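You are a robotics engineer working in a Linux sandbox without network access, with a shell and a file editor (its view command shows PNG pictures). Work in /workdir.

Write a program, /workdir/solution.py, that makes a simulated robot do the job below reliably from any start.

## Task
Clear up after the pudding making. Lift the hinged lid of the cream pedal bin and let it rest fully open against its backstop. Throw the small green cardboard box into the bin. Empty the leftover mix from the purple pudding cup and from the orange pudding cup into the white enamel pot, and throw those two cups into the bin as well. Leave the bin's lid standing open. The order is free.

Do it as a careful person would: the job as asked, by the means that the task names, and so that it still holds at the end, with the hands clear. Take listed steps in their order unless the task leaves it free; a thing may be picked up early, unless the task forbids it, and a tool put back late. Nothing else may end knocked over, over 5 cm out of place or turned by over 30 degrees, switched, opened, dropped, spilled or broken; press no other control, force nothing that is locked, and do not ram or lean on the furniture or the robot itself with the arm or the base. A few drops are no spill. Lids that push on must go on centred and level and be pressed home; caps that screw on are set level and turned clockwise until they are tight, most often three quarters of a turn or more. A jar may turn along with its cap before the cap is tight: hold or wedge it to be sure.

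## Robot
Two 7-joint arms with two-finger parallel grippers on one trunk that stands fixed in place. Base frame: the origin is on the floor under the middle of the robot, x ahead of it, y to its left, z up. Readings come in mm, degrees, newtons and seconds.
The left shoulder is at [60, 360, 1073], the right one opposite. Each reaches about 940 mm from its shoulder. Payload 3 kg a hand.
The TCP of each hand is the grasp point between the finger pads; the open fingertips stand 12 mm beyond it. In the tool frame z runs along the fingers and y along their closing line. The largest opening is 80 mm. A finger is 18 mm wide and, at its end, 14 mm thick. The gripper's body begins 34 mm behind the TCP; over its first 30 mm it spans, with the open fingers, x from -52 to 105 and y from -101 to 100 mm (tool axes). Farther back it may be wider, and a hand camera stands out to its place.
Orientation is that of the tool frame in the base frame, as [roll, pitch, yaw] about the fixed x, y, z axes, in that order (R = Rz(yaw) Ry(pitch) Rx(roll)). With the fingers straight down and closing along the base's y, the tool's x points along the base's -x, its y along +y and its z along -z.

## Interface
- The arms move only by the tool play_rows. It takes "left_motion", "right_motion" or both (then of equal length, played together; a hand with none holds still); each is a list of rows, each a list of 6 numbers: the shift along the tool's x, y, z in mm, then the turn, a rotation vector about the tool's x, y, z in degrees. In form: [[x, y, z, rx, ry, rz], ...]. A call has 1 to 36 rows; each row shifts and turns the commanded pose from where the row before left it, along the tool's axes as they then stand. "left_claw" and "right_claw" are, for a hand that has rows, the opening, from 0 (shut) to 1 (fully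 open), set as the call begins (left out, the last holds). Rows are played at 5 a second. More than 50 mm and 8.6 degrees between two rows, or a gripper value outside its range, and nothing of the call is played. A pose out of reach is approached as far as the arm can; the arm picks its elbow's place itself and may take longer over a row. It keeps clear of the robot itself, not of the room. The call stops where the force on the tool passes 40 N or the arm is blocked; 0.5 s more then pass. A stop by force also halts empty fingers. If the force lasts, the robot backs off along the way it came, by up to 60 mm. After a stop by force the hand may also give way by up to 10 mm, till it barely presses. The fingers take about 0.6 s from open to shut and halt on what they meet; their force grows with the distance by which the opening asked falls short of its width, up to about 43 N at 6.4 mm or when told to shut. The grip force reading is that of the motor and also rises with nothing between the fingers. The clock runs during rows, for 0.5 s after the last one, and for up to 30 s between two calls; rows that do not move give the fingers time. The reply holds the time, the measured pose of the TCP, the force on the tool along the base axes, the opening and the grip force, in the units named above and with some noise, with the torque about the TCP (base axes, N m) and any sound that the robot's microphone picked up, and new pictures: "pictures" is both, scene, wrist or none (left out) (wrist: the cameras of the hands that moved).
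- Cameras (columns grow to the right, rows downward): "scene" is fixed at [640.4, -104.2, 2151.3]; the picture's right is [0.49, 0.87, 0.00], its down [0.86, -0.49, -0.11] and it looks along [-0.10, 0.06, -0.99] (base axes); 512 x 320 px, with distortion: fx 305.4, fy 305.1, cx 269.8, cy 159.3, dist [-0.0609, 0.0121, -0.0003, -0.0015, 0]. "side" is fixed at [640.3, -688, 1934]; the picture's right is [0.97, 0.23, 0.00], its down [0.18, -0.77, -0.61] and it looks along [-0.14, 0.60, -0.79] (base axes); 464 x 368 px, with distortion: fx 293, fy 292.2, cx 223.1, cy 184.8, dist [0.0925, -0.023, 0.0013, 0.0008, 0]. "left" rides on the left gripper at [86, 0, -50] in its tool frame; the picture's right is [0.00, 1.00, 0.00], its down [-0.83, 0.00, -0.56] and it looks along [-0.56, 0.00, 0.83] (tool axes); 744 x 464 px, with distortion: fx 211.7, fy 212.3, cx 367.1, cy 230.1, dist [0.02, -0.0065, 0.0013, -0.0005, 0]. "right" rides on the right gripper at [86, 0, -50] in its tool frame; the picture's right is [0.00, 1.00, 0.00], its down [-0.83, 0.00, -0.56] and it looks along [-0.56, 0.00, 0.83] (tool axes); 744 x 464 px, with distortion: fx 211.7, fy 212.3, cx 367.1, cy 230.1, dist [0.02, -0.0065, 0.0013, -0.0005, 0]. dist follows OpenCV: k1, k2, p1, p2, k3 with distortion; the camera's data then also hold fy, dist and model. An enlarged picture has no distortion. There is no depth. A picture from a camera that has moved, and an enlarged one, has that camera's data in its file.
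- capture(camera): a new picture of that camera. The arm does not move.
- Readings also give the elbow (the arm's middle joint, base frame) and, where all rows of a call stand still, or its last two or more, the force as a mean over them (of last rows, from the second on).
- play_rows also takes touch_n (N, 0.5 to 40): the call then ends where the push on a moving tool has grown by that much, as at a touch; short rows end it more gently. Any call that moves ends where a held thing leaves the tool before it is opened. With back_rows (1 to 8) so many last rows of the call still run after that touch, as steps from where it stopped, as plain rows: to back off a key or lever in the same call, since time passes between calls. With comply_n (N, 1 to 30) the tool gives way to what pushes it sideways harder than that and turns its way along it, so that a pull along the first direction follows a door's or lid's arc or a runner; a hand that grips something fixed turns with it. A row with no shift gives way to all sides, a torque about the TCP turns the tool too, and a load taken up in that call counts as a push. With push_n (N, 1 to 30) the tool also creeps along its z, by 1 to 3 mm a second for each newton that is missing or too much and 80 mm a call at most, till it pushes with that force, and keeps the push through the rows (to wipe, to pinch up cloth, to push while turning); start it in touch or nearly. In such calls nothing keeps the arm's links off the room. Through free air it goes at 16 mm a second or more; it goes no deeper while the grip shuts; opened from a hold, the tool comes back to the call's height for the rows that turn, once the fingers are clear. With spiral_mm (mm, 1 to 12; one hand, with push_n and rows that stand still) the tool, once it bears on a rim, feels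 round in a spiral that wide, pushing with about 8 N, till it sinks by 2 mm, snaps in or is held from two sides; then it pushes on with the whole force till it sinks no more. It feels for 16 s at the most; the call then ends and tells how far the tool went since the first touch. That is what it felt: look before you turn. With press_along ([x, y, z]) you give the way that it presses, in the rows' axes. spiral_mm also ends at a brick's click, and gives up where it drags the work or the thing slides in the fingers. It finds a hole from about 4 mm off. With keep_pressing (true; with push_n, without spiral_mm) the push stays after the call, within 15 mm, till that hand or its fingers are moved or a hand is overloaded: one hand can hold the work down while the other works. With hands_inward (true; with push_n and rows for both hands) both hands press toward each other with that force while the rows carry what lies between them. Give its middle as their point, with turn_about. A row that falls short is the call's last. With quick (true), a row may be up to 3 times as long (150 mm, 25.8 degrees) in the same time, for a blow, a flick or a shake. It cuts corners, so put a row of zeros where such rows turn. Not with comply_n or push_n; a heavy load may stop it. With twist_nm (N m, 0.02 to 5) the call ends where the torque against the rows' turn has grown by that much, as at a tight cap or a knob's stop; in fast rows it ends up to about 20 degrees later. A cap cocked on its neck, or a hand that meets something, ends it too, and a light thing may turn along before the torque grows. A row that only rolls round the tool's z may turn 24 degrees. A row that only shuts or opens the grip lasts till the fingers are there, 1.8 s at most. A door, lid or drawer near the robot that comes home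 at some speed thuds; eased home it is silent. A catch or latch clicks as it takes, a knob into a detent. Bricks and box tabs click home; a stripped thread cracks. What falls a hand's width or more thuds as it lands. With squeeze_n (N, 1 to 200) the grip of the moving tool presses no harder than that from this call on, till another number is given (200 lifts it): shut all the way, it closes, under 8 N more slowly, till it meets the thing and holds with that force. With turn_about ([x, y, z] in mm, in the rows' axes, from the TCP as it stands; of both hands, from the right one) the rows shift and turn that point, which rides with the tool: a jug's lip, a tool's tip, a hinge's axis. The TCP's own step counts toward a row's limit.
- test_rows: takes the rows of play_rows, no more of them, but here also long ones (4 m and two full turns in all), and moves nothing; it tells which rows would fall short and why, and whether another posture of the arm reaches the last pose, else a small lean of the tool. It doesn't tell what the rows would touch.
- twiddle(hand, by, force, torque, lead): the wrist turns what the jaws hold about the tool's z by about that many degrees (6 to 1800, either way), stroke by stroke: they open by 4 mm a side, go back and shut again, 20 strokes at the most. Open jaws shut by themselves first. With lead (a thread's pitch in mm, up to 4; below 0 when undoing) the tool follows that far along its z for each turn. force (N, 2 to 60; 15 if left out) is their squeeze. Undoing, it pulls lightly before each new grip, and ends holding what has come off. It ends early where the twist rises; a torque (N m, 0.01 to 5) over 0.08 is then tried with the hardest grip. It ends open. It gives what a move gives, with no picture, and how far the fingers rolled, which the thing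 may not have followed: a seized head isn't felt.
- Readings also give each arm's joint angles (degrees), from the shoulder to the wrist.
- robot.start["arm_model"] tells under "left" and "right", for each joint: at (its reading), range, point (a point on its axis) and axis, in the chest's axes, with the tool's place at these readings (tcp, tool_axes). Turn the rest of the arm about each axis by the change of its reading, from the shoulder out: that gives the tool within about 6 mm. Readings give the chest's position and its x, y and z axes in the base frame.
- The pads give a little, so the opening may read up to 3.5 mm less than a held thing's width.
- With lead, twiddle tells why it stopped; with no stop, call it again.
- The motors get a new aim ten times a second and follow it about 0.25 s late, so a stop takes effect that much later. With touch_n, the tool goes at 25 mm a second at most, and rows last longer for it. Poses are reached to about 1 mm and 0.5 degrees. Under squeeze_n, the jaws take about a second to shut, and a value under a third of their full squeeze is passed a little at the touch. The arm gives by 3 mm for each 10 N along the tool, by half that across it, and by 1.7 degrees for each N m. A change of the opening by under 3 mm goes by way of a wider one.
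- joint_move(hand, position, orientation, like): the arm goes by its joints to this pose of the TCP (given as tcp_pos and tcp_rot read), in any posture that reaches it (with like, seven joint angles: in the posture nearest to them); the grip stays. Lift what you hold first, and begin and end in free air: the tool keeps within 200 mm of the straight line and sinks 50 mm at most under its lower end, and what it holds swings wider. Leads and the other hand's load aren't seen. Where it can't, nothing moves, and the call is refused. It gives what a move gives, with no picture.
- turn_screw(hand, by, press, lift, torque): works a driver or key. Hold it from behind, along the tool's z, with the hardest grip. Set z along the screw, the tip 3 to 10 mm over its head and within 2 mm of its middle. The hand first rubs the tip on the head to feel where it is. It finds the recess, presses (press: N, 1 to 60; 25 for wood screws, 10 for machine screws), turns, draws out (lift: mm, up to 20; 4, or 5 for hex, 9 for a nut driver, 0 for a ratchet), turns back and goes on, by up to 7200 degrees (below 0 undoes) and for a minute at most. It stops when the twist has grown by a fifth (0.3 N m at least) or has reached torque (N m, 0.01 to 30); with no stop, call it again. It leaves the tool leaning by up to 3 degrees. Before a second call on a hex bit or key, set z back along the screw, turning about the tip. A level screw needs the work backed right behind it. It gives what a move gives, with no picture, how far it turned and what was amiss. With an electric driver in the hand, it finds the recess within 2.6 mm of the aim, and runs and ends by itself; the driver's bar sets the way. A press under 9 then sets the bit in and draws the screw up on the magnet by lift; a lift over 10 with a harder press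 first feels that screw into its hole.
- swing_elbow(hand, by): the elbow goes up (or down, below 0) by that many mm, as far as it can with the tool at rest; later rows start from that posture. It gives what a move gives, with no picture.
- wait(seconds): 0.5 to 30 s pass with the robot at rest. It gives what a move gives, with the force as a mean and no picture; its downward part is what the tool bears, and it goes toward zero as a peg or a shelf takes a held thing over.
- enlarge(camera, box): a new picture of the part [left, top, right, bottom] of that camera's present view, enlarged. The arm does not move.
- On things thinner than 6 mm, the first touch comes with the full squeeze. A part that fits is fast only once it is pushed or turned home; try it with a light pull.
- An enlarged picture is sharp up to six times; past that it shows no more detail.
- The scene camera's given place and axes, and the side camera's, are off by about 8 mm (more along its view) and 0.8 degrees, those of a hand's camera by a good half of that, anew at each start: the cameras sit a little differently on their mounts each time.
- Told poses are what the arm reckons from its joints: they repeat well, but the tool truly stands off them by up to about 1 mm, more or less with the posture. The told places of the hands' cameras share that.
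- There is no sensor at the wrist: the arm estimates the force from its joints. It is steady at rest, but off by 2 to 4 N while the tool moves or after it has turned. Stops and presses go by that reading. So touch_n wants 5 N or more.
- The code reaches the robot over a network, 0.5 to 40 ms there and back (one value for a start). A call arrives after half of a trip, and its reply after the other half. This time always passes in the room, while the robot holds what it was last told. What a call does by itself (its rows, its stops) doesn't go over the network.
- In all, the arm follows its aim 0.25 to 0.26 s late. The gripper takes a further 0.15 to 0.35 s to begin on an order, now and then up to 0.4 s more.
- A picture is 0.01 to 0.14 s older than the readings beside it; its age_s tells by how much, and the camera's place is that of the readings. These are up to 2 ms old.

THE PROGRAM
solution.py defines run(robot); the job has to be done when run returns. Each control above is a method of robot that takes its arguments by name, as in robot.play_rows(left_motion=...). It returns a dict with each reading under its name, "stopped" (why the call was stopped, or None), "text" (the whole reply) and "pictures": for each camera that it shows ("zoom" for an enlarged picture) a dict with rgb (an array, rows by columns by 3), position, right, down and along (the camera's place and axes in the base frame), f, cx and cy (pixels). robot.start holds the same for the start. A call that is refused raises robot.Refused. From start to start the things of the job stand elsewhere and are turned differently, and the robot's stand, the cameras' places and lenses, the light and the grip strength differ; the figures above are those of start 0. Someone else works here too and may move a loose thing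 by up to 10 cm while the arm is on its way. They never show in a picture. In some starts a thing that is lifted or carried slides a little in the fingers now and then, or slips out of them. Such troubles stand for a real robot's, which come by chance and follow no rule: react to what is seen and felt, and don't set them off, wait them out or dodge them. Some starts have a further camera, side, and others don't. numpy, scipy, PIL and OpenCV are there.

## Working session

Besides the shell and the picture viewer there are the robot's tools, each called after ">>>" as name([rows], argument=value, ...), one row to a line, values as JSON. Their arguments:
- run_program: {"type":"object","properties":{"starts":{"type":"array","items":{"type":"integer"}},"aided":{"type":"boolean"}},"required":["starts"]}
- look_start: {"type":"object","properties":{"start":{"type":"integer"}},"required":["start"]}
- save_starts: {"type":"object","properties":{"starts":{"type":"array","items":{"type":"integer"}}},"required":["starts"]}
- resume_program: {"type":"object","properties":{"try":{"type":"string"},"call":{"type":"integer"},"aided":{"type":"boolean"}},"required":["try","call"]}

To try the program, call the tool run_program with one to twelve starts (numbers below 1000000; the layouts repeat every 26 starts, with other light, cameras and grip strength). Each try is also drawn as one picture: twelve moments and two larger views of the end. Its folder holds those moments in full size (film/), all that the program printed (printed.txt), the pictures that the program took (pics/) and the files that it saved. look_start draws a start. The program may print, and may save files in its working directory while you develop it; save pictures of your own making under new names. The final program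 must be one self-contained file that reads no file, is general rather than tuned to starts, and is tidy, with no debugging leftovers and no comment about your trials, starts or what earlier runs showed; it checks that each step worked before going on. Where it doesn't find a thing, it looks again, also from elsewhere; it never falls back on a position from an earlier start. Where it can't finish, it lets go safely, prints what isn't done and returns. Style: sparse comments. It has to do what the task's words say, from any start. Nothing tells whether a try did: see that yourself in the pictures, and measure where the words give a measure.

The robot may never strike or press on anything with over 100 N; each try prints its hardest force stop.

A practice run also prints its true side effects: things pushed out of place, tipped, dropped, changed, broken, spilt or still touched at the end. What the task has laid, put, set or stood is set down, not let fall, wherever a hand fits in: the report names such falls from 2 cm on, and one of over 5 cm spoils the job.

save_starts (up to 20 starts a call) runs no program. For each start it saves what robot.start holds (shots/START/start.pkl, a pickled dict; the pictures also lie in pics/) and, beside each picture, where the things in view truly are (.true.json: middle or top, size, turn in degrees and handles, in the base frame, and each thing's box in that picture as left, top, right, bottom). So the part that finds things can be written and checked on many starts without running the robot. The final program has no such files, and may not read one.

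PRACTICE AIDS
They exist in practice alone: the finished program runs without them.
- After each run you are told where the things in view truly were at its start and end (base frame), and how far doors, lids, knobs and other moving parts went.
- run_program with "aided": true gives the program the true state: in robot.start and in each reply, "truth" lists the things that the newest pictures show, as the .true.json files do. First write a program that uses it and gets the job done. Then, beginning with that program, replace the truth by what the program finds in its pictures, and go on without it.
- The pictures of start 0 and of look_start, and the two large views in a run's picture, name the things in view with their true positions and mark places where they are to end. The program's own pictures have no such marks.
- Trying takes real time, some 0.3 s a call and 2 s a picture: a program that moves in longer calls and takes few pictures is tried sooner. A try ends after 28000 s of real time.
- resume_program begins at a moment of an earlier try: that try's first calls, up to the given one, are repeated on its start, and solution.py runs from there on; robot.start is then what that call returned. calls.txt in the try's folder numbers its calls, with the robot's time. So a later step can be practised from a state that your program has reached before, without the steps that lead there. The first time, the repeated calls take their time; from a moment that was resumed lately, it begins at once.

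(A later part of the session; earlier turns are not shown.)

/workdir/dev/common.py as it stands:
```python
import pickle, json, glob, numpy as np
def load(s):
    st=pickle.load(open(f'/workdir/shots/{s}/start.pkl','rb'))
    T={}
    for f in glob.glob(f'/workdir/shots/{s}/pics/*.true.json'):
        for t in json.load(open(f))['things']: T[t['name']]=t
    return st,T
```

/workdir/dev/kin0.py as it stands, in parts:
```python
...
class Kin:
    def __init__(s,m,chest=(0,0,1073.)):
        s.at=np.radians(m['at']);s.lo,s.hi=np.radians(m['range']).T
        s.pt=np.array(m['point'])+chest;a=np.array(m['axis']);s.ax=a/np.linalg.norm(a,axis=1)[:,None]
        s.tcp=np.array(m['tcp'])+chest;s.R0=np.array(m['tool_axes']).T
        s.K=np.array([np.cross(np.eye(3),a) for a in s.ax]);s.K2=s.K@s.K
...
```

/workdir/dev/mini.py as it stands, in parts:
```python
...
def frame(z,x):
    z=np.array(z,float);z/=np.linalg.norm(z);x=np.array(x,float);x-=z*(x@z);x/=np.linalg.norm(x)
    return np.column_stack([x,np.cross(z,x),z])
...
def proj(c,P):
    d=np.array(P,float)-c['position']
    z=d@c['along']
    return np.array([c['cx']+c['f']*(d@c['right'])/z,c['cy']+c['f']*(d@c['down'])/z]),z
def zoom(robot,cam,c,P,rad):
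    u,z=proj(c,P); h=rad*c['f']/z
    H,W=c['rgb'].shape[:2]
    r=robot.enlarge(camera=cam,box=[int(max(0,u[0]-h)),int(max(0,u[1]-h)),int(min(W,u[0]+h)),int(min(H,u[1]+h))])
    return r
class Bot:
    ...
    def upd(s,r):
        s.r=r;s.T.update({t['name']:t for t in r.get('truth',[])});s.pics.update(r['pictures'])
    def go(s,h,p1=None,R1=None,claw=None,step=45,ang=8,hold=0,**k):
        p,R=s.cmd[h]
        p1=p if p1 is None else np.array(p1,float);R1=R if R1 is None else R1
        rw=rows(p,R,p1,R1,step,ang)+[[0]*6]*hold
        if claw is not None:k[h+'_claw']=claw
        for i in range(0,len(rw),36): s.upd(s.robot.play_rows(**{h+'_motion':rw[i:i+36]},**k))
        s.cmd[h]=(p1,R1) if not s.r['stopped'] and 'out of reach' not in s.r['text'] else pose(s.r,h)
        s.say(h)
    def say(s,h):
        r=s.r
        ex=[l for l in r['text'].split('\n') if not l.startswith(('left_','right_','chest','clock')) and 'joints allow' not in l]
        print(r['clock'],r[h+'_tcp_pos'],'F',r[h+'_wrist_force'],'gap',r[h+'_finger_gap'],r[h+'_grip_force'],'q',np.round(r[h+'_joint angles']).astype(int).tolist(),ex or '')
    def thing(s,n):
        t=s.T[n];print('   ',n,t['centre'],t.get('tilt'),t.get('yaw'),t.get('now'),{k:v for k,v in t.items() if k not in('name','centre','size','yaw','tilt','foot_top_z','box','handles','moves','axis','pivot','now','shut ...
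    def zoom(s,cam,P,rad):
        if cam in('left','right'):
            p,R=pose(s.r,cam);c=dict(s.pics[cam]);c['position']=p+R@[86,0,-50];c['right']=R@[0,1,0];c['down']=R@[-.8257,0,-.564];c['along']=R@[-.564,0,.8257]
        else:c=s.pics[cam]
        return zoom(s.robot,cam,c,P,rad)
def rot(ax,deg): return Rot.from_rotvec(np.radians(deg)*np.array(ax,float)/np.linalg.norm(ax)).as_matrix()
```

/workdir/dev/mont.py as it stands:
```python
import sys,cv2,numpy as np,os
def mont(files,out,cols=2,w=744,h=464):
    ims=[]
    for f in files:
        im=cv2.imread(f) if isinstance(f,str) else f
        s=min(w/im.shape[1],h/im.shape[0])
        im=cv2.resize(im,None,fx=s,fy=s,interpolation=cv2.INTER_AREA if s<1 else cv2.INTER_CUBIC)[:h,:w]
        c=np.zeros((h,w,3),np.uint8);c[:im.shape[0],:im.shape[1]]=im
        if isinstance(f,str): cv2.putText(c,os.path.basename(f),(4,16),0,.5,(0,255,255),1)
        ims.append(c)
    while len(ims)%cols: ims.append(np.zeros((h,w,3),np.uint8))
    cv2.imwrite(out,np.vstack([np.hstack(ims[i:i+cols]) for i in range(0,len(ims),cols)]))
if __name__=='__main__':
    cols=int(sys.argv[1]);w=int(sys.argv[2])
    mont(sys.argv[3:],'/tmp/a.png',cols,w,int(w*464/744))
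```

```bash
cd /workdir/runs/004_start0; grep . printed.txt | sed 's/ q \[[^]]*\]//'; cd pics; python3 /workdir/dev/mont.py 3 620 *zoom.png
```

```text
2.4 [429.5, -230.8, 1150.4] F [-0.1, 0.2, -0.1] gap 80.0 0.1 
4.9 [468.9, -226.6, 836.8] F [1.4, -0.7, -0.2] gap 80.0 0.0 
6.0 [469.1, -226.0, 836.7] F [1.0, -0.1, -1.0] gap 80.0 0.1 
7.5 [469.4, -225.8, 809.9] F [1.3, 0.3, 0.6] gap 80.0 0.1 
10.0 [469.4, -225.8, 810.0] F [1.3, -0.9, -0.3] gap 74.1 7.9 
    orange pudding cup [469.0, -226.0, 783.0] 0 19.0 None 
12.0 [469.4, -225.8, 810.0] F [1.1, -1.3, -0.8] gap 80.0 0.1 
12.9 [469.5, -225.6, 804.3] F [0.8, 0.2, 0.6] gap 80.0 0.0 
15.2 [469.4, -225.7, 804.3] F [1.3, 0.1, 0.4] gap 74.1 6.9 
    orange pudding cup [469.0, -226.0, 783.0] 0 19.0 None 
16.9 [469.4, -225.7, 804.3] F [0.8, -0.2, 0.9] gap 80.0 0.1 
17.9 [469.4, -225.7, 798.9] F [1.0, 0.8, -0.3] gap 80.0 0.1 
20.2 [469.4, -225.7, 799.0] F [0.5, 1.1, -0.2] gap 74.1 8.2 
    orange pudding cup [469.0, -226.0, 783.0] 0 19.0 None 
21.9 [469.5, -225.7, 799.0] F [1.3, 0.8, 0.0] gap 80.0 0.1 
22.8 [469.2, -225.2, 794.2] F [1.5, -1.2, 0.7] gap 80.0 0.0 
25.7 [469.2, -225.1, 794.2] F [0.7, -0.6, 1.0] gap 67.4 6.8 
    orange pudding cup [469.0, -226.0, 783.0] 0 19.0 None 
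27.7 [469.2, -225.1, 794.2] F [0.5, -1.0, -0.2] gap 79.6 0.0 
28.6 [469.0, -225.3, 788.1] F [1.1, -0.7, 0.2] gap 79.6 0.0 
31.9 [469.0, -225.2, 788.3] F [0.8, -1.0, 0.6] gap 64.9 8.8 
    orange pudding cup [469.0, -225.0, 783.0] 0 19.0 None 
33.8 [469.0, -225.2, 788.3] F [1.0, -0.3, 0.1] gap 79.8 0.0 
34.8 [469.1, -225.5, 781.1] F [0.9, -0.8, 1.0] gap 79.8 0.0 
37.9 [469.1, -225.5, 781.3] F [0.2, -0.6, 0.6] gap 62.1 8.6 
    orange pudding cup [469.0, -226.0, 783.0] 0 19.0 None 
39.8 [469.2, -225.5, 780.7] F [0.6, -0.8, 0.7] gap 80.0 0.0 
41.7 [469.1, -226.8, 846.8] F [0.5, -0.7, 0.6] gap 80.0 0.1 
    orange pudding cup [469.0, -226.0, 783.0] 0 19.0 None 
43.6 [494.0, -481.3, 853.5] F [1.5, 0.8, 0.8] gap 56.4 0.0 
45.1 [494.9, -471.8, 803.4] F [0.5, -0.4, 1.1] gap 35.4 0.1 
48.0 [494.4, -471.3, 804.8] F [2.3, 0.9, 3.6] gap 6.9 36.0 
    purple pudding cup [494.0, -437.0, 784.0] 2 90.0 None 
49.1 [493.9, -471.0, 834.0] F [0.8, -1.0, 1.4] gap 6.2 33.7 
    purple pudding cup [494.0, -440.0, 809.0] 9 90.0 None 
50.3 [494.9, -472.4, 807.8] F [-0.1, -2.7, 7.2] gap 6.4 35.0 
53.0 [495.2, -472.2, 808.3] F [0.4, -0.5, 0.0] gap 32.4 0.1 
54.0 [493.8, -481.1, 852.9] F [0.2, -0.6, 0.2] gap 32.4 0.1 
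    purple pudding cup [495.0, -442.0, 783.0] 0 91.0 None 
54.7 [495.7, -485.5, 845.6] F [0.1, 0.2, 0.5] gap 32.4 0.1 
56.2 [495.3, -476.1, 796.9] F [0.4, -0.4, 1.1] gap 32.4 0.1 
60.1 [495.2, -476.1, 797.4] F [1.0, -0.2, 3.6] gap 4.8 25.9 
    purple pudding cup [495.0, -444.0, 784.0] 0 90.0 None 
61.2 [495.0, -475.9, 826.2] F [1.0, -0.4, 1.0] gap 4.8 26.4 
    purple pudding cup [495.0, -444.0, 812.0] 1 90.0 None 
62.4 [495.2, -476.1, 797.6] F [1.5, -1.2, 0.3] gap 4.8 26.1 
64.1 [495.1, -476.1, 797.6] F [1.5, -1.2, -0.4] gap 32.0 0.1 
65.0 [495.2, -485.4, 845.6] F [1.6, -1.4, -0.3] gap 32.0 0.0 
    purple pudding cup [495.0, -444.0, 783.0] 0 90.0 None 
65.7 [495.2, -485.6, 837.9] F [0.0, -0.5, -0.6] gap 32.0 0.1 
67.2 [495.4, -476.0, 789.0] F [0.4, -1.3, -0.4] gap 32.0 0.0 
70.8 [495.4, -476.0, 789.4] F [0.6, 0.0, 1.6] gap 4.8 28.8 
    purple pudding cup [495.0, -446.0, 784.0] 0 90.0 None 
71.9 [495.3, -476.0, 818.1] F [1.1, -0.9, -1.0] gap 4.8 29.1 
    purple pudding cup [495.0, -446.0, 812.0] 1 90.0 None 
73.0 [495.7, -475.8, 789.7] F [1.1, 0.0, 0.3] gap 4.8 28.8 
75.0 [495.2, -476.1, 789.7] F [1.0, -1.5, 0.9] gap 32.0 0.1 
76.0 [494.7, -485.5, 838.1] F [-0.1, -2.2, -0.5] gap 32.0 0.1 
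    purple pudding cup [495.0, -446.0, 783.0] 0 90.0 None 
```

View /tmp/a.png

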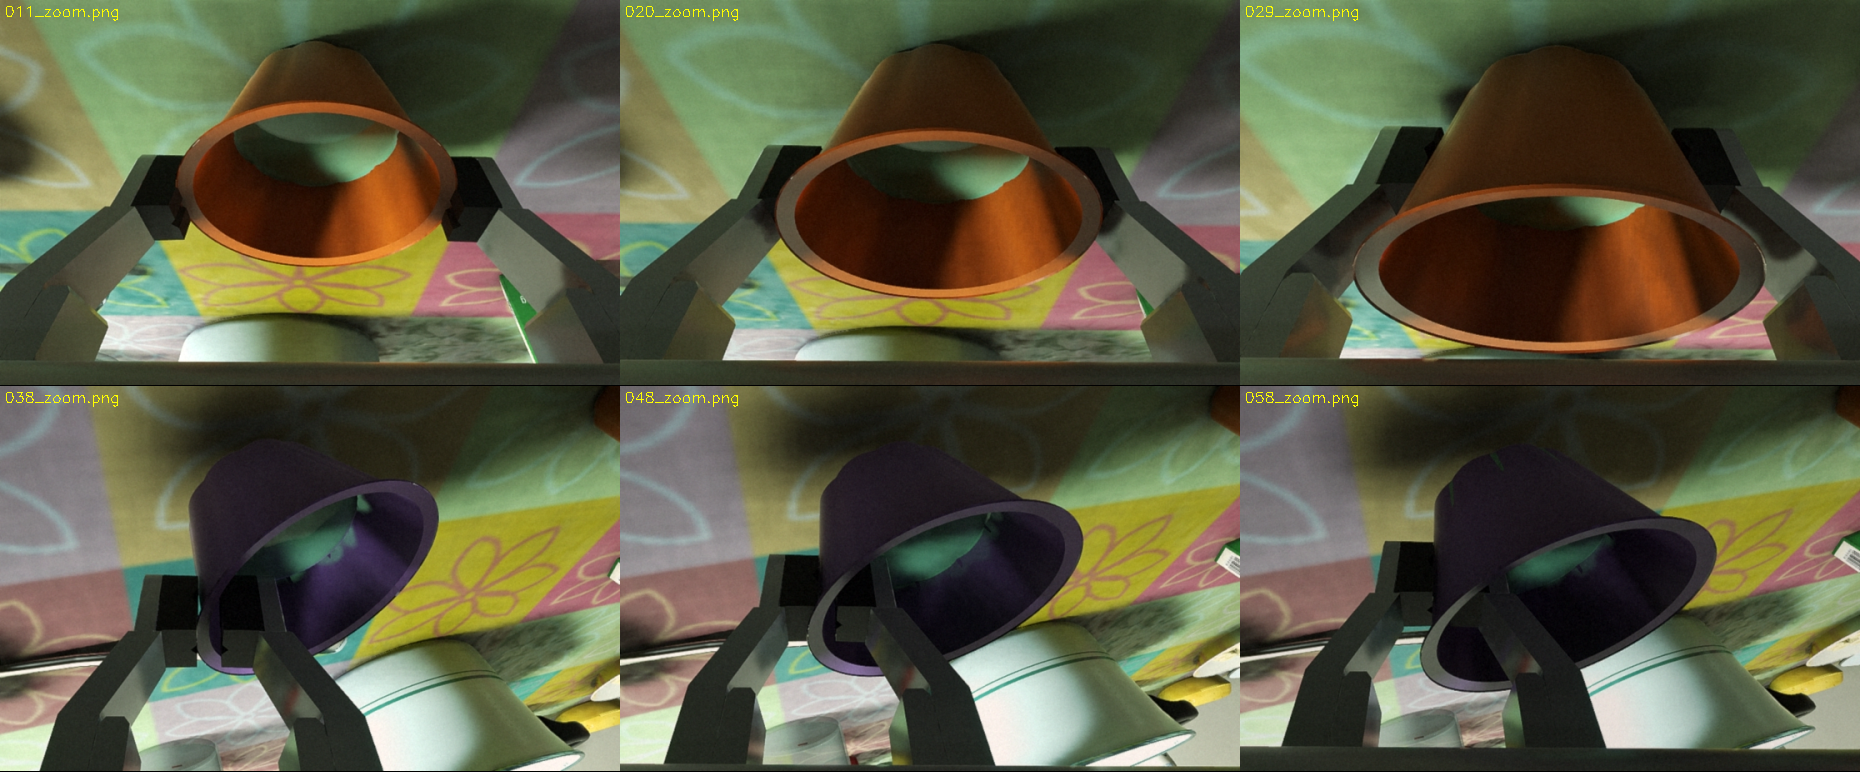

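```bash
cd /workdir; cat dev/mini.py > solution.py; cat >> solution.py <<'E'
def run(robot):
    b=Bot(robot)
    D=frame([0,0,-1],[-1,0,0])
    b.go('right',[420,-420,1250],D)
    L=b.T['pedal bin lid'];h=np.array(L['handles'][0]);pv=np.array(L['pivot'])
    b.go('left',[570,100,1300],D,pictures='wrist')
    b.zoom('left',h,60)
    b.go('left',[770,230,1250],frame([.2,0,-1],[-1,0,0]),pictures='wrist')
    b.zoom('left',pv,80)
    b.go('left',[420,170,1350],D)
    b.go('left',[420,130,1350],frame([0,-1,-.7],[0,0,-1]),pictures='wrist')
    b.zoom('left',[400,-420,1390],190)
    b.go('right',None,rot([0,0,1],90)@D)
    b.zoom('left',[400,-420,1390],190)
    b.go('right',None,rot([0,0,1],179)@D)
    b.zoom('left',[400,-420,1390],190)
    b.zoom('left',[200,-420,1390],400)
    r=robot.joint_move(hand='right',position=[500,-300,1000],orientation=[180,0,180],like=[20,0,-20,130,0,50,0]);b.upd(r);b.say('right')
    b.zoom('scene',[350,-350,1250],250)
    r=robot.joint_move(hand='right',position=[500,-300,1000],orientation=[180,0,180],like=[-60,30,60,130,-30,50,0]);b.upd(r);b.say('right')
    print('\n'*3000)
E
```

```text
(no output)
```

>>> run_program(starts=[0], aided=true)

```text
start 0: the program ran to its end; ended at 25 s after 16 calls; force stops 0; side effects: none; picture: runs/005_start0/film.png
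truly, at the start (base frame, mm): pedal bin lid middle [625.0, 166.0, 1123.0], turned to -0.0 degrees (shut 0.0, open 94.0); empty agar box middle [634.0, -64.0, 797.0], turned -65.0 degrees; pedal bin middle [626.0, 167.0, 932.0], turned -56.0 degrees; purple pudding cup middle [494.0, -436.0, 783.0], turned 91.0 degrees; enamel pot middle [806.0, -232.0, 806.0], turned -94.0 degrees; orange pudding cup middle [469.0, -226.0, 783.0], turned 19.0 degrees
truly, at the end (base frame, mm): pedal bin lid middle [625.0, 166.0, 1123.0], turned to -0.0 degrees (shut 0.0, open 94.0); empty agar box middle [634.0, -64.0, 797.0], turned -65.0 degrees; pedal bin middle [626.0, 167.0, 932.0], turned -56.0 degrees; purple pudding cup middle [494.0, -436.0, 783.0], turned 91.0 degrees; enamel pot middle [806.0, -232.0, 806.0], turned -94.0 degrees; orange pudding cup middle [469.0, -226.0, 783.0], turned 19.0 degrees; agar box flap middle [631.0, -65.0, 835.0], turned to -0.0 degrees (shut 0.0, open 150.0); ladle middle [625.0, -517.0, 802.0], turned -101.0 degrees; pedal middle [501.0, 84.0, 799.0], turned to -0.0 degrees (shut 0.0, open 6.0); measuring jug middle [862.0, -505.0, 832.0], turned -80.0 degrees
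truly, parts that move: pedal bin lid turns from 0 (shut) to 94 (open) degrees: -0 at the start, -0 to -0 on the way, -0 at the end; agar box flap turns from 0 (shut) to 150 (open) degrees: -0 at the start, -0 to -0 on the way, -0 at the end; pedal turns from 0 (shut) to 6 (open) degrees: -0 at the start, -0 to -0 on the way, -0 at the end
```

```bash
cd /workdir/runs/005_start0; grep . printed.txt; cd pics; ls *zoom.png; cat > /tmp/o.py <<'E'
import sys,json,glob;sys.path.insert(0,'/workdir/dev')
from mini import *;from mont import mont
def ld(f):
    c=json.load(open(f[:-3]+'json'));c={k:np.array(v) if isinstance(v,list) else v for k,v in c.items()};c['rgb']=cv2.imread(f);return c
def plane(c,o,ex,ey,xs,ys,grid,gam=1):
    X,Y=np.meshgrid(xs,ys);P=o+X[...,None]*np.array(ex)+Y[...,None]*np.array(ey)
    u,z=proj(c,P);im=cv2.remap(c['rgb'],u[0].astype('f'),u[1].astype('f'),cv2.INTER_LINEAR)
    im=(255*(im/255)**gam).astype('u1')
    for g in np.arange(-400,400,grid):
        i=int((g-xs[0])/(xs[1]-xs[0]));j=int((g-ys[0])/(ys[1]-ys[0]))
        cv2.line(im,(i,0),(i,2000),(0,0,255),1);cv2.line(im,(0,j),(2000,j),(0,0,255),1)
        cv2.putText(im,str(g),(i+1,10),0,.4,(0,255,255));cv2.putText(im,str(g),(0,j-1),0,.4,(0,255,255))
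    return im
F=sorted(glob.glob('*zoom.png'));C=[ld(f) for f in F]
d=np.array([512-730,91-236,0.]);d/=np.linalg.norm(d);a=np.cross([0,0,1],d)
ims=[plane(C[0],np.array([626,167,1113])+125*d,a,d,np.arange(-60,60,.2),np.arange(-60,60,.2),10,.7),plane(C[1],np.array([626,167,1113])-125*d,a,d,np.arange(-60,60,.2),np.arange(-60,60,.2),10,.7)]
o=np.array([420,-420,1250.])
for k in (2,3,4): ims.append(plane(C[k],o,[-1,0,0],[0,0,-1],np.arange(-180,180,.6),np.arange(-330,30,.6),50,.5))
ims.append((255*(C[5]['rgb']/255)**.5).astype('u1'))
mont(ims,'/tmp/a.png',3,600,600)
E
python3 /tmp/o.py
```

```text
2.5 [419.9, -420.6, 1250.9] F [0.4, 0.1, -0.1] gap 80.0 0.1 q [24, -38, -23, 124, -14, 91, 5] 
4.4 [569.7, 99.6, 1300.1] F [0.0, 2.2, 2.1] gap 80.0 0.1 q [21, 6, 7, 77, -1, 97, 28] 
6.2 [769.3, 230.6, 1250.3] F [0.9, 1.5, 0.9] gap 80.0 0.1 q [10, 28, 1, 55, -2, 85, 11] 
9.3 [420.8, 168.9, 1349.5] F [0.0, 2.0, 0.2] gap 80.0 0.0 q [17, -22, 8, 100, 3, 102, 25] 
13.2 [419.4, 129.6, 1349.2] F [0.7, -0.4, -2.3] gap 80.0 0.0 q [51, -40, -25, 127, 35, 65, -71] 
16.2 [419.7, -420.0, 1250.1] F [1.2, -0.4, 0.5] gap 80.0 0.1 q [48, -47, -36, 123, -26, 97, -72] 
19.1 [419.6, -419.9, 1250.0] F [1.7, 0.5, 0.9] gap 80.0 0.1 q [71, -62, -42, 121, -39, 108, -145] 
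23.5 [500.2, -300.2, 1000.0] F [-0.2, -0.8, -0.2] gap 80.0 0.2 q [17, -12, -9, 144, -3, 49, 10] 
25.2 [499.9, -299.9, 999.9] F [0.0, 0.2, -0.9] gap 80.0 0.1 q [-20, -14, 28, 144, 8, 49, 2] 
003_zoom.png
006_zoom.png
010_zoom.png
012_zoom.png
015_zoom.png
016_zoom.png
018_zoom.png
```

View /tmp/a.png

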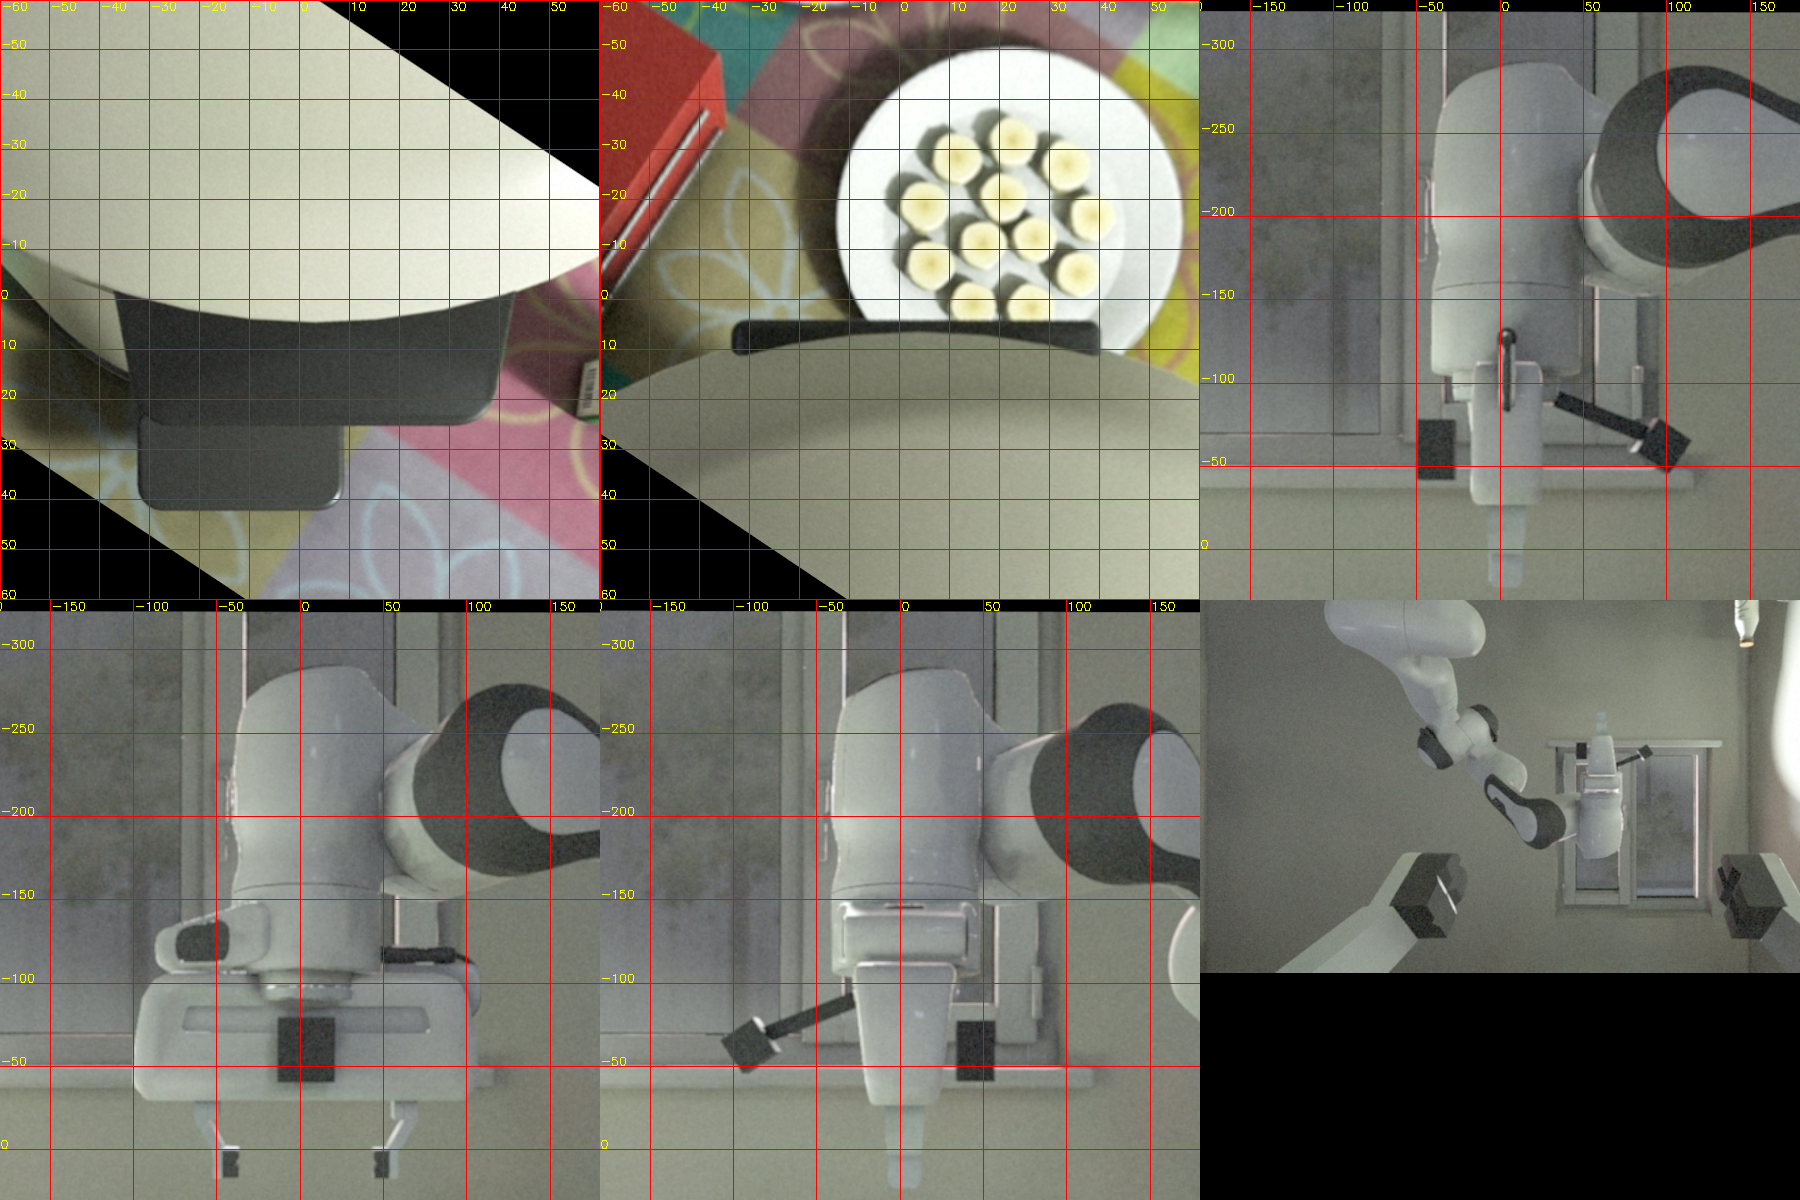

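```bash
mkdir -p /workdir/src; cd /workdir/src; cat > a_head.py <<'E'
"""Open the pedal bin, empty both pudding cups into the pot, and bin the cups and the box.

Lengths are in mm in the base frame; a pose is a 4 x 4 matrix.
"""
from itertools import product

import cv2
import numpy as np
from scipy.optimize import least_squares, minimize
from scipy.spatial.transform import Rotation

TABLE_Z = 760.0
CUP_RADIUS, CUP_FOOT_RADIUS, CUP_HEIGHT = 39.0, 26.0, 47.0
BOX_SIZE = (56.0, 30.0, 75.0)
POT_RADIUS, POT_RIM_Z = 105.0, TABLE_Z + 92
BIN_RADIUS, HINGE_Z = 125.0, TABLE_Z + 349
TAB_REACH, TAB_HALF_WIDTH = 272.0, 36.0
LID_OPEN = 94.0

X, Y, Z = np.eye(3)


class Trouble(Exception):
    """A step did not go as it should."""


# Geometry

def unit(v):
    v = np.asarray(v, float)
    return v / np.linalg.norm(v, axis=-1, keepdims=True)


def shift(x=0.0, y=0.0, z=0.0):
    pose = np.eye(4)
    pose[:3, 3] = x, y, z
    return pose


def turn(axis, degrees):
    x, y, z = axis
    k = np.array([[0, -z, y], [z, 0, -x], [-y, x, 0]])
    a = np.radians(degrees)
    pose = np.eye(4)
    pose[:3, :3] += np.sin(a) * k + (1 - np.cos(a)) * k @ k
    return pose


def apply(pose, points):
    return np.asarray(points, float) @ pose[:3, :3].T + pose[:3, 3]


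def bearing(v):
    return np.degrees(np.arctan2(v[1], v[0]))


def wrap(degrees):
    return (degrees + 180) % 360 - 180


def difference(a, b):
    """The shift and the rotation vector, in a's axes, that lead from pose a to pose b."""
    step = np.linalg.solve(a, b)
    return step[:3, 3], Rotation.from_matrix(step[:3, :3]).as_rotvec(degrees=True)


def between(a, b, count):
    """So many evenly spaced poses after a, the last being b."""
    offset, rotation = difference(a, b)
    angle = np.linalg.norm(rotation)
    axis = rotation / angle if angle > 1e-9 else Z
    return [a @ shift(*offset * t) @ turn(axis, angle * t) for t in np.arange(1, count + 1) / count]


def refine(start, path, mm, degrees):
    """The path with poses put in so that no step is longer than given."""
    poses = []
    for a, b in zip([start, *path], path):
        offset, rotation = difference(a, b)
        count = max(np.linalg.norm(offset) / mm, np.linalg.norm(rotation) / degrees, 1)
        poses += between(a, b, int(np.ceil(count - 1e-6)))
    return poses


FINGERS_DOWN = turn(X, 180)
E
cat > b_plan.py <<'E'


# Planning

# Spheres (x, y, z, radius in the tool frame) that cover the hand behind the fingers.
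HAND_SPHERES = np.array(
    [(0, y, z, r) for y in (-82, -41, 0, 41, 82) for z, r in ((-55, 23), (-82, 28))]
    + [(-36, 0, -57, 21), (95, 0, -60, 18), (60, 0, -75, 14), (0, 62, -122, 36), (0, -62, -122, 36),
       (0, 0, -130, 47), (0, 0, -190, 47), (0, 0, -245, 47)], float)


class Cylinder:
    """An obstacle round the z axis of a pose."""

    def __init__(self, pose, radius, low, high):
        self.inverse, self.radius = np.linalg.inv(pose), radius
        self.middle, self.half = (low + high) / 2, (high - low) / 2

    def distance(self, points):
        p = apply(self.inverse, points)
        out = np.hypot(p[..., 0], p[..., 1]) - self.radius
        over = np.abs(p[..., 2] - self.middle) - self.half
        return np.hypot(np.maximum(out, 0), np.maximum(over, 0)) + np.minimum(np.maximum(out, over), 0)


def post(xy, radius, height):
    return Cylinder(shift(xy[0], xy[1], TABLE_Z), radius, -100, height)


class Kinematics:
    """One arm's model. Joint angles are in radians, a posture to a row."""

    def __init__(self, start, side):
        model = start["arm_model"][side]
        chest, axes = np.array(start["chest position"]), np.array(start["chest axes"])
        self.at = np.radians(model["at"])
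        self.low, self.high = np.radians(model["range"]).T
        self.points = np.array(model["point"]) @ axes + chest
        self.axes = unit(np.array(model["axis"]) @ axes)
        self.tcp = np.array(model["tcp"]) @ axes + chest
        self.tool = (np.array(model["tool_axes"]) @ axes).T
        self.cross = np.array([np.cross(np.eye(3), a) for a in self.axes])
        self.shoulder = self.points[0]
        self.seeds = np.radians([(swing, 15, -swing, 110, twist, 70, roll - twist / 2)
                                 for swing in (-50, 0, 50) for twist in (-90, 0, 90) for roll in (-110, 30)])

    def forward(self, q):
        rotation, offset = np.tile(np.eye(3), (len(q), 1, 1)), np.zeros((len(q), 3))
        points, axes = [], []
        for j, k in enumerate(self.cross):
            points.append(rotation @ self.points[j] + offset)
            axes.append(rotation @ self.axes[j])
            a = (q[:, j] - self.at[j])[:, None, None]
            rotation = rotation @ (np.eye(3) + np.sin(a) * k + (1 - np.cos(a)) * (k @ k))
            offset = points[j] - rotation @ self.points[j]
        return rotation @ self.tcp + offset, rotation @ self.tool, np.stack(points, 1), np.stack(axes, 1)

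    def approach(self, q, poses, rounds, centring=0.0):
        """Least-motion steps toward the poses, as the arm makes them. Also gives the last error."""
        for _ in range(rounds):
            tcp, tool, points, axes = self.forward(q)
            rotation = Rotation.from_matrix(poses[:, :3, :3] @ tool.transpose(0, 2, 1)).as_rotvec()
            error = np.hstack([(poses[:, :3, 3] - tcp) / 1000, 0.3 * rotation])
            columns = np.concatenate([np.cross(axes, tcp[:, None] - points) / 1000, 0.3 * axes], 2)
            jacobian = columns.transpose(0, 2, 1)
            drift = centring * (np.clip(q, self.low + 0.7, self.high - 0.7) - q)[..., None]
            step = drift + columns @ np.linalg.solve(jacobian @ columns + 2e-5 * np.eye(6),
                                                     error[..., None] - jacobian @ drift)
            step = step[..., 0]
            q = q + step * np.minimum(1, 0.6 / (np.abs(step).max(1, keepdims=True) + 1e-9))
            q = np.clip(q, self.low, self.high)
        return q, 1000 * np.linalg.norm(error, axis=1)

    def clearance(self, q, obstacles, extra=()):
        """The least distance of the arm from the table and the obstacles; extra spheres ride on the tool."""
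        tcp, tool, points, axes = self.forward(q)
        spheres = np.vstack([*extra, HAND_SPHERES])
        hand = tcp[:, None] + spheres[:, :3] @ tool.transpose(0, 2, 1)
        elbow, wrist, bulge = points[:, 3], points[:, 4], 72 * axes[:, 5]
        back = axes[:, 4] * np.sign(np.sum(axes[:, 4] * (elbow - wrist), 1, keepdims=True))
        links = [(wrist, 56), (wrist + bulge, 56), (wrist + bulge + 90 * back, 48),
                 (wrist + bulge / 2 + 180 * back, 62), (wrist + 270 * back, 62), (elbow, 90), (points[:, 2], 70)]
        centres = np.concatenate([hand, np.stack([c for c, _ in links], 1)], 1)
        radii = np.concatenate([spheres[:, 3], [r for _, r in links]])
        gaps = centres[..., 2] - TABLE_Z
        gaps[:, :len(extra)] = np.inf
        gaps[:, len(spheres) - 2:] -= 60
        for obstacle in obstacles:
            gaps = np.minimum(gaps, obstacle.distance(centres))
        return (gaps - radii).min(1)

    def rate(self, paths, obstacles, extra=(), start=None):
        """Follow each path from several postures, or from the given one.

        Gives the path number, the cost and the first and last posture of each try that gets through.
        """
        paths = np.asarray(paths)
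        seeds = self.seeds if start is None else start[None]
        index = np.repeat(np.arange(len(paths)), len(seeds))
        q = np.tile(seeds, (len(paths), 1))
        if start is None:
            firsts, which = np.unique(paths[:, 0].round(3), axis=0, return_inverse=True)
            targets = np.repeat(firsts, len(seeds), 0)
            found, _ = self.approach(np.tile(seeds, (len(firsts), 1)), targets, 16, centring=0.3)
            q = found.reshape(len(firsts), len(seeds), 7)[which.ravel()].reshape(-1, 7)
        first, risk, travel = None, np.zeros(len(q)), np.zeros(len(q))
        for k in range(paths.shape[1]):
            before = q
            q, error = self.approach(q, paths[index, k], 3)
            first = q if first is None else first
            stride = np.degrees(np.abs(q - before).max(1))
            margin = np.degrees(np.minimum(q - self.low, self.high - q).min(1))
            bend = np.degrees(q[:, 3]) - 27
            gap = self.clearance(q, obstacles, extra)
            travel += stride
            risk = np.maximum(risk, 30 / np.maximum(gap, 1) + 8 / np.maximum(margin, 1) + 10 / np.maximum(bend, 1)
                              + (stride / 35) ** 2 + np.maximum(np.abs(q[:, 1]) - 1.2, 0))
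            keep = (error < 2) & (margin > 3) & (bend > 5) & (gap > 4) & (stride < 50)
            index, q, first, risk, travel = (a[keep] for a in (index, q, first, risk, travel))
            if not len(q):
                break
        return index, risk + travel / 600, first, q
E
cat > c_paths.py <<'E'


# Paths

CUP_LEAN, CUP_GRIP_DEPTH = 28.0, 18.0


def lid_frame(bin_pose, angle):
    """Origin on the hinge, x toward the tab, z out of the lid's top."""
    return bin_pose @ shift(-BIN_RADIUS, 0, HINGE_Z - TABLE_Z) @ turn(Y, -angle)


def tab_hold(bin_pose, angle, slant, skew, flip, back=0.0, under=0.0):
    """The tool's pose with the lower fingertip under the tab and the other finger over it."""
    gap = 22
    tip = shift(TAB_REACH - 15, 0, -1 - under) @ turn(Z, skew) @ shift(back) @ turn(Y, -slant)
    return lid_frame(bin_pose, angle) @ tip @ shift(12, 0, gap / 2) @ turn(Y, -90) @ turn(Z, flip)


def cup_grip():
    """The tool's pose in the frame of the cup's rim, whose x points to the camera's side."""
    return shift(-4, 0, -CUP_GRIP_DEPTH) @ turn(Y, -CUP_LEAN) @ FINGERS_DOWN


def pouring(pot, heading, tilt):
    """The rim's pose with its lip over the pot; the mix runs toward heading."""
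    height = np.interp(tilt, [0, 30, 60, 85, 105, 125], [70, 58, 35, 42, 58, 70])
    return (shift(*pot, POT_RIM_Z + height) @ turn(Z, heading) @ shift(-10) @ turn(Y, tilt)
            @ shift(-CUP_RADIUS))
E
cd /workdir; cat > dev/t1.py <<'E'

def run(robot):
    import time
    b=Bot(robot);T=b.T
    B=shift(*T['pedal bin']['centre'][:2],TABLE_Z)@turn(Z,bearing(np.array(T['pedal bin lid']['handles'][0])-T['pedal bin lid']['pivot']))
    def go(h,P,**k): b.go(h,P[:3,3],P[:3,:3],**k)
    def jm(h,P,q):
        b.upd(robot.joint_move(hand=h,position=P[:3,3].tolist(),orientation=Rotation.from_matrix(P[:3,:3]).as_euler('xyz',degrees=True).tolist(),like=np.degrees(q).tolist()));b.cmd[h]=(P[:3,3],P[:3,:3]);b.say(h);print('   wanted',np.degrees(q).round())
    pot=np.array(T['enamel pot']['centre'][:2]);n='purple pudding cup';c=np.array(T[n]['centre'][:2])
    obs=[post(B[:2,3],135,380),post(pot,108,92),post(T['orange pudding cup']['centre'],40,47),post(T['empty agar box']['centre'],33,75)]
    K=Kinematics(robot.start,'right');G=cup_grip()
    opts=[];paths=[]
    for gh,ph in product(range(90,271,30),range(130,241,15)):
        rim=shift(*c,807)@turn(Z,gh)
        up=shift(z=110)@rim
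        path=[rim@shift(-35,0,80),rim@shift(-35),rim,up,*between(up,pouring(pot,ph,30),6),*[pouring(pot,ph,t) for t in range(40,121,10)]]
        paths.append([p@G for p in path]);opts.append((gh,ph))
    t=time.process_time();i,cost,q0,q1=K.rate(paths,obs);k=cost.argmin();print(time.process_time()-t,len(i),cost[k],opts[i[k]],np.degrees(q1[k]).round())
    P=paths[i[k]];ph=opts[i[k]][1]
    jm('right',P[0],q0[k])
    go('right',P[1],step=20,pictures='wrist');go('right',P[2],step=10,hold=1);b.go('right',claw=0,squeeze_n=20,hold=6,pictures='wrist');b.thing(n)
    go('right',P[3],step=15);go('right',P[9],step=20,ang=4,pictures='wrist');b.thing(n)
    for t in (45,55,65,75,85,95,105,120):
        go('right',pouring(pot,ph,t)@G,ang=2,pictures='wrist');b.thing(n)
        if t in(65,75,85,120): b.zoom('side',[*pot,870],150)
    for t in (85,60,30): go('right',pouring(pot,ph,t)@G)
    b.go('right',pictures='wrist');b.thing(n)
    go('right',P[3]);go('right',P[2],step=10);b.go('right',claw=1,hold=4);go('right',P[1]);go('right',P[0],pictures='wrist');b.zoom('scene',[*pot,800],200)
    K=Kinematics(robot.start,'left');opts=[];paths=[]
    def H(a,f,**k): return tab_hold(B,a,np.interp(a,[0,60,94],[10,-35,-40]),0,f,**k)
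    for f in (90,-90):
        paths.append([H(0,f,back=60,under=7),H(0,f,under=7),*[H(a,f) for a in range(0,95,8)]]);opts.append(f)
    i,cost,q0,q1=K.rate(paths,[post(B[:2,3],125,345)]);print(len(i));k=cost.argmin();f=opts[i[k]];P=paths[i[k]]
    b.go('left',claw=22/80)
    jm('left',P[0],q0[k]);go('left',P[1],step=10,pictures='wrist')
    for a in (0,8,16,24,32,40,48,56,64,72,78,82,85,88,91,93):
        go('left',H(a,f),step=8,pictures='wrist' if a in(8,40,72,82,85,88,91,93) else 'none');print('a',a,end='');b.thing('pedal bin lid')
    go('left',H(93,f)@shift(z=-50),step=10,pictures='both');b.thing('pedal bin lid')
    print('\n'*3000)
E
cat dev/mini.py src/a_head.py src/b_plan.py src/c_paths.py dev/t1.py > solution.py
```

```text
(no output)
```

>>> run_program(starts=[0], aided=true)

```text
start 0: the program crashed; ended at 0 s after 0 calls; force stops 0; side effects: none; picture: runs/006_start0/film.png
truly, at the start (base frame, mm): pedal bin lid middle [625.0, 166.0, 1123.0], turned to -0.0 degrees (shut 0.0, open 94.0); empty agar box middle [634.0, -64.0, 797.0], turned -65.0 degrees; pedal bin middle [626.0, 167.0, 932.0], turned -56.0 degrees; purple pudding cup middle [494.0, -436.0, 783.0], turned 91.0 degrees; enamel pot middle [806.0, -232.0, 806.0], turned -94.0 degrees; orange pudding cup middle [469.0, -226.0, 783.0], turned 19.0 degrees
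truly, at the end (base frame, mm): pedal bin lid middle [625.0, 166.0, 1123.0], turned to -0.0 degrees (shut 0.0, open 94.0); empty agar box middle [634.0, -64.0, 797.0], turned -65.0 degrees; pedal bin middle [626.0, 167.0, 932.0], turned -56.0 degrees; purple pudding cup middle [494.0, -436.0, 783.0], turned 91.0 degrees; enamel pot middle [806.0, -232.0, 806.0], turned -94.0 degrees; orange pudding cup middle [469.0, -226.0, 783.0], turned 19.0 degrees
truly, parts that move: pedal bin lid turns from 0 (shut) to 94 (open) degrees: -0 at the start, -0 to -0 on the way, -0 at the end
Traceback (most recent call last):
  File "solution.py", line 302, in run
    t=time.process_time();i,cost,q0,q1=K.rate(paths,obs);k=cost.argmin();print(time.process_time()-t,len(i),cost[k],opts[i[k]],np.degrees(q1[k]).round())
                                                           ~~~~~~~~~~~^^
ValueError: attempt to get argmin of an empty sequence
```

```bash
cd /workdir/dev; cat > lib.py <<'E'
import glob
for _f in sorted(glob.glob('/workdir/src/[a-y]_*.py')): exec(compile(open(_f).read(),_f,'exec'))
from common import load
def truth_scene(T):
    B=shift(*T['pedal bin']['centre'][:2],TABLE_Z)@turn(Z,bearing(np.array(T['pedal bin lid']['handles'][0])-T['pedal bin lid']['pivot']))
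    return B,np.array(T['enamel pot']['centre'][:2]),{k:np.array(T[k+' pudding cup']['centre'][:2]) for k in('purple','orange')}
E
cat > /tmp/p.py <<'E'
from lib import *
st,T=load(0);B,pot,cups=truth_scene(T);c=cups['purple']
obs=[post(B[:2,3],135,380),post(pot,108,92),post(cups['orange'],40,47)]
K=Kinematics(st,'right');G=cup_grip()
paths=[];opts=[]
for gh,ph in product(range(90,271,30),range(100,281,15)):
    rim=shift(*c,807)@turn(Z,gh);up=shift(z=110)@rim
    path=[rim@shift(-35,0,80),rim@shift(-35),rim,up,*between(up,pouring(pot,ph,30),6),*[pouring(pot,ph,t) for t in range(40,121,10)]]
    paths.append([p@G for p in path]);opts.append((gh,ph))
paths=np.array(paths)
for n in range(1,20):
    i,cost,q0,q1=K.rate(paths[:,:n],obs)
    if not len(i):break
    k=cost.argmin();print(n,len(i),cost[k].round(2),opts[i[k]],np.degrees(q1[k]).round(),K.clearance(q1[k:k+1],obs).round(),K.forward(q1[k:k+1])[2][0,4].round(),sorted({opts[j][1] for j in i}))
E
PYTHONPATH=. python3 /tmp/p.py
```

```text
Traceback (most recent call last):
  File "/tmp/p.py", line 1, in <module>
    from lib import *
  File "/workdir/dev/lib.py", line 2, in <module>
    for _f in sorted(glob.glob('/workdir/src/[a-y]_*.py')): exec(compile(open(_f).read(),_f,'exec'))
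                                                            ~~~~^^^^^^^^^^^^^^^^^^^^^^^^^^^^^^^^^^^^
  File "/workdir/src/a_head.py", line 7, in <module>
    import cv2
ModuleNotFoundError: No module named 'cv2'
```

```bash
cd /workdir/dev; cp /tmp/p.py p.py; python3 p.py
```

```text
1 1495 0.5 (180, 100) [-59.  35.  55. 118. -30.  74.  14.] [121.] [ 555. -458. 1092.] [100, 115, 130, 145, 160, 175, 190, 205, 220, 235, 250, 265, 280]
2 1469 1.06 (180, 100) [ 41.  46. -50. 117.  33.  66. -31.] [41.] [ 563. -391. 1007.] [100, 115, 130, 145, 160, 175, 190, 205, 220, 235, 250, 265, 280]
3 1469 1.07 (180, 100) [ 44.  43. -51. 125.  33.  62. -32.] [41.] [ 529. -390. 1007.] [100, 115, 130, 145, 160, 175, 190, 205, 220, 235, 250, 265, 280]
4 1339 1.1 (180, 100) [ 54.  29. -65. 126.  21.  72. -26.] [149.] [ 525. -397. 1119.] [100, 115, 130, 145, 160, 175, 190, 205, 220, 235, 250, 265, 280]
5 1339 1.11 (180, 250) [ 52.  31. -59. 119.  22.  70. -32.] [145.] [ 560. -354. 1123.] [100, 115, 130, 145, 160, 175, 190, 205, 220, 235, 250, 265, 280]
6 1338 1.12 (180, 250) [ 49.  35. -53. 110.  24.  69. -39.] [97.] [ 594. -314. 1125.] [100, 115, 130, 145, 160, 175, 190, 205, 220, 235, 250, 265, 280]
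7 1332 1.14 (180, 250) [ 46.  39. -47. 101.  26.  68. -47.] [81.] [ 627. -277. 1127.] [100, 115, 130, 145, 160, 175, 190, 205, 220, 235, 250, 265, 280]
8 1332 1.16 (180, 250) [ 42.  43. -42.  90.  28.  68. -54.] [83.] [ 662. -243. 1127.] [100, 115, 130, 145, 160, 175, 190, 205, 220, 235, 250, 265, 280]
9 1332 1.18 (180, 265) [ 37.  47. -35.  79.  27.  66. -73.] [88.] [ 686. -211. 1125.] [100, 115, 130, 145, 160, 175, 190, 205, 220, 235, 250, 265, 280]
10 955 1.21 (180, 265) [ 31.  56. -30.  62.  28.  69. -83.] [96.] [ 722. -186. 1122.] [100, 115, 130, 145, 160, 220, 235, 250, 265, 280]
11 817 1.22 (180, 265) [ 27.  52. -26.  67.  35.  65. -89.] [85.] [ 719. -214. 1118.] [100, 115, 130, 145, 235, 250, 265, 280]
12 816 1.23 (180, 265) [ 23.  50. -21.  70.  43.  63. -96.] [66.] [ 717. -242. 1111.] [100, 115, 130, 145, 235, 250, 265, 280]
13 810 1.27 (180, 265) [-16.  53.  34.  75.   7.  51. -84.] [46.] [ 713. -294. 1086.] [100, 115, 130, 145, 235, 250, 265, 280]
14 797 1.48 (210, 265) [-14.  50.  28.  77.  26.  53. -97.] [35.] [ 711. -313. 1085.] [100, 115, 130, 145, 235, 250, 265, 280]
15 781 1.88 (180, 265) [   8.   48.   -8.   75.   65.   68. -115.] [24.] [ 717. -330. 1088.] [100, 115, 130, 145, 235, 250, 265, 280]
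16 689 2.59 (150, 250) [   8.   43.   -8.   85.   83.   59. -120.] [15.] [ 688. -332. 1076.] [100, 115, 130, 145, 235, 250, 265, 280]
17 609 3.73 (150, 250) [   3.   43.   -4.   87.   91.   65. -126.] [10.] [ 684. -359. 1065.] [100, 115, 130, 145, 235, 250, 265, 280]
```

```bash
cd /workdir; python3 - <<'E'
import re
p='src/b_plan.py';s=open(p).read()
s=s.replace('''    """An obstacle round the z axis of a pose."""

    def __init__(self, pose, radius, low, high):
        self.inverse, self.radius = np.linalg.inv(pose), radius
''','''    """An obstacle round the z axis of a pose; with a bore, a tube."""

    def __init__(self, pose, radius, low, high, bore=-np.inf):
        self.inverse, self.radius, self.bore = np.linalg.inv(pose), radius, bore
''').replace('''        out = np.hypot(p[..., 0], p[..., 1]) - self.radius
''','''        radius = np.hypot(p[..., 0], p[..., 1])
        out = np.maximum(radius - self.radius, self.bore - radius)
''').replace('''def post(xy, radius, height):
    return Cylinder(shift(xy[0], xy[1], TABLE_Z), radius, -100, height)''','''def post(xy, radius, height, bore=-np.inf):
    return Cylinder(shift(xy[0], xy[1], TABLE_Z), radius, -100, height, bore)''')
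s=s.replace("first, risk, travel = None, np.zeros(len(q)), np.zeros(len(q))","first, risk, travel = None, np.zeros((len(q), 5)), np.zeros(len(q))")
s=s.replace('''            risk = np.maximum(risk, 30 / np.maximum(gap, 1) + 8 / np.maximum(margin, 1) + 10 / np.maximum(bend, 1)
                              + (stride / 35) ** 2 + np.maximum(np.abs(q[:, 1]) - 1.2, 0))
''','''            risk = np.maximum(risk, np.column_stack([
                30 / np.maximum(gap, 1), 8 / np.maximum(margin, 1), 10 / np.maximum(bend, 1),
                (stride / 35) ** 2, np.abs(q[:, 1]) - 1.1]))
''').replace("return index, risk + travel / 600, first, q","return index, risk.sum(1) + travel / 600, first, q")
open(p,'w').write(s)
p='dev/t1.py';s=open(p).read()
s=s.replace("post(pot,108,92)","post(pot,108,92,98)").replace("range(130,241,15)","range(130,251,15)")
open(p,'w').write(s)
E
sed -i 's/\[70, 58, 35, 42, 58, 70\]/[70, 58, 35, 40, 55, 72]/' src/c_paths.py
cat dev/mini.py src/a_head.py src/b_plan.py src/c_paths.py dev/t1.py > solution.py; cd dev; sed -i 's/post(pot,108,92)/post(pot,108,92,98)/; s/range(1,20)/range(17,20)/' p.py; python3 p.py
```

```text
17 598 2.28 (150, 265) [ -11.   51.   14.   75.   67.   72. -121.] [22.] [ 717. -387. 1056.] [100, 115, 130, 145, 235, 250, 265, 280]
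18 433 2.3 (150, 265) [ -13.   54.   13.   73.   75.   79. -125.] [25.] [ 718. -411. 1037.] [100, 115, 130, 145, 235, 250, 265, 280]
19 330 2.31 (150, 265) [  -8.   56.    3.   72.   89.   91. -128.] [30.] [ 719. -430. 1012.] [100, 115, 130, 235, 250, 265, 280]
```

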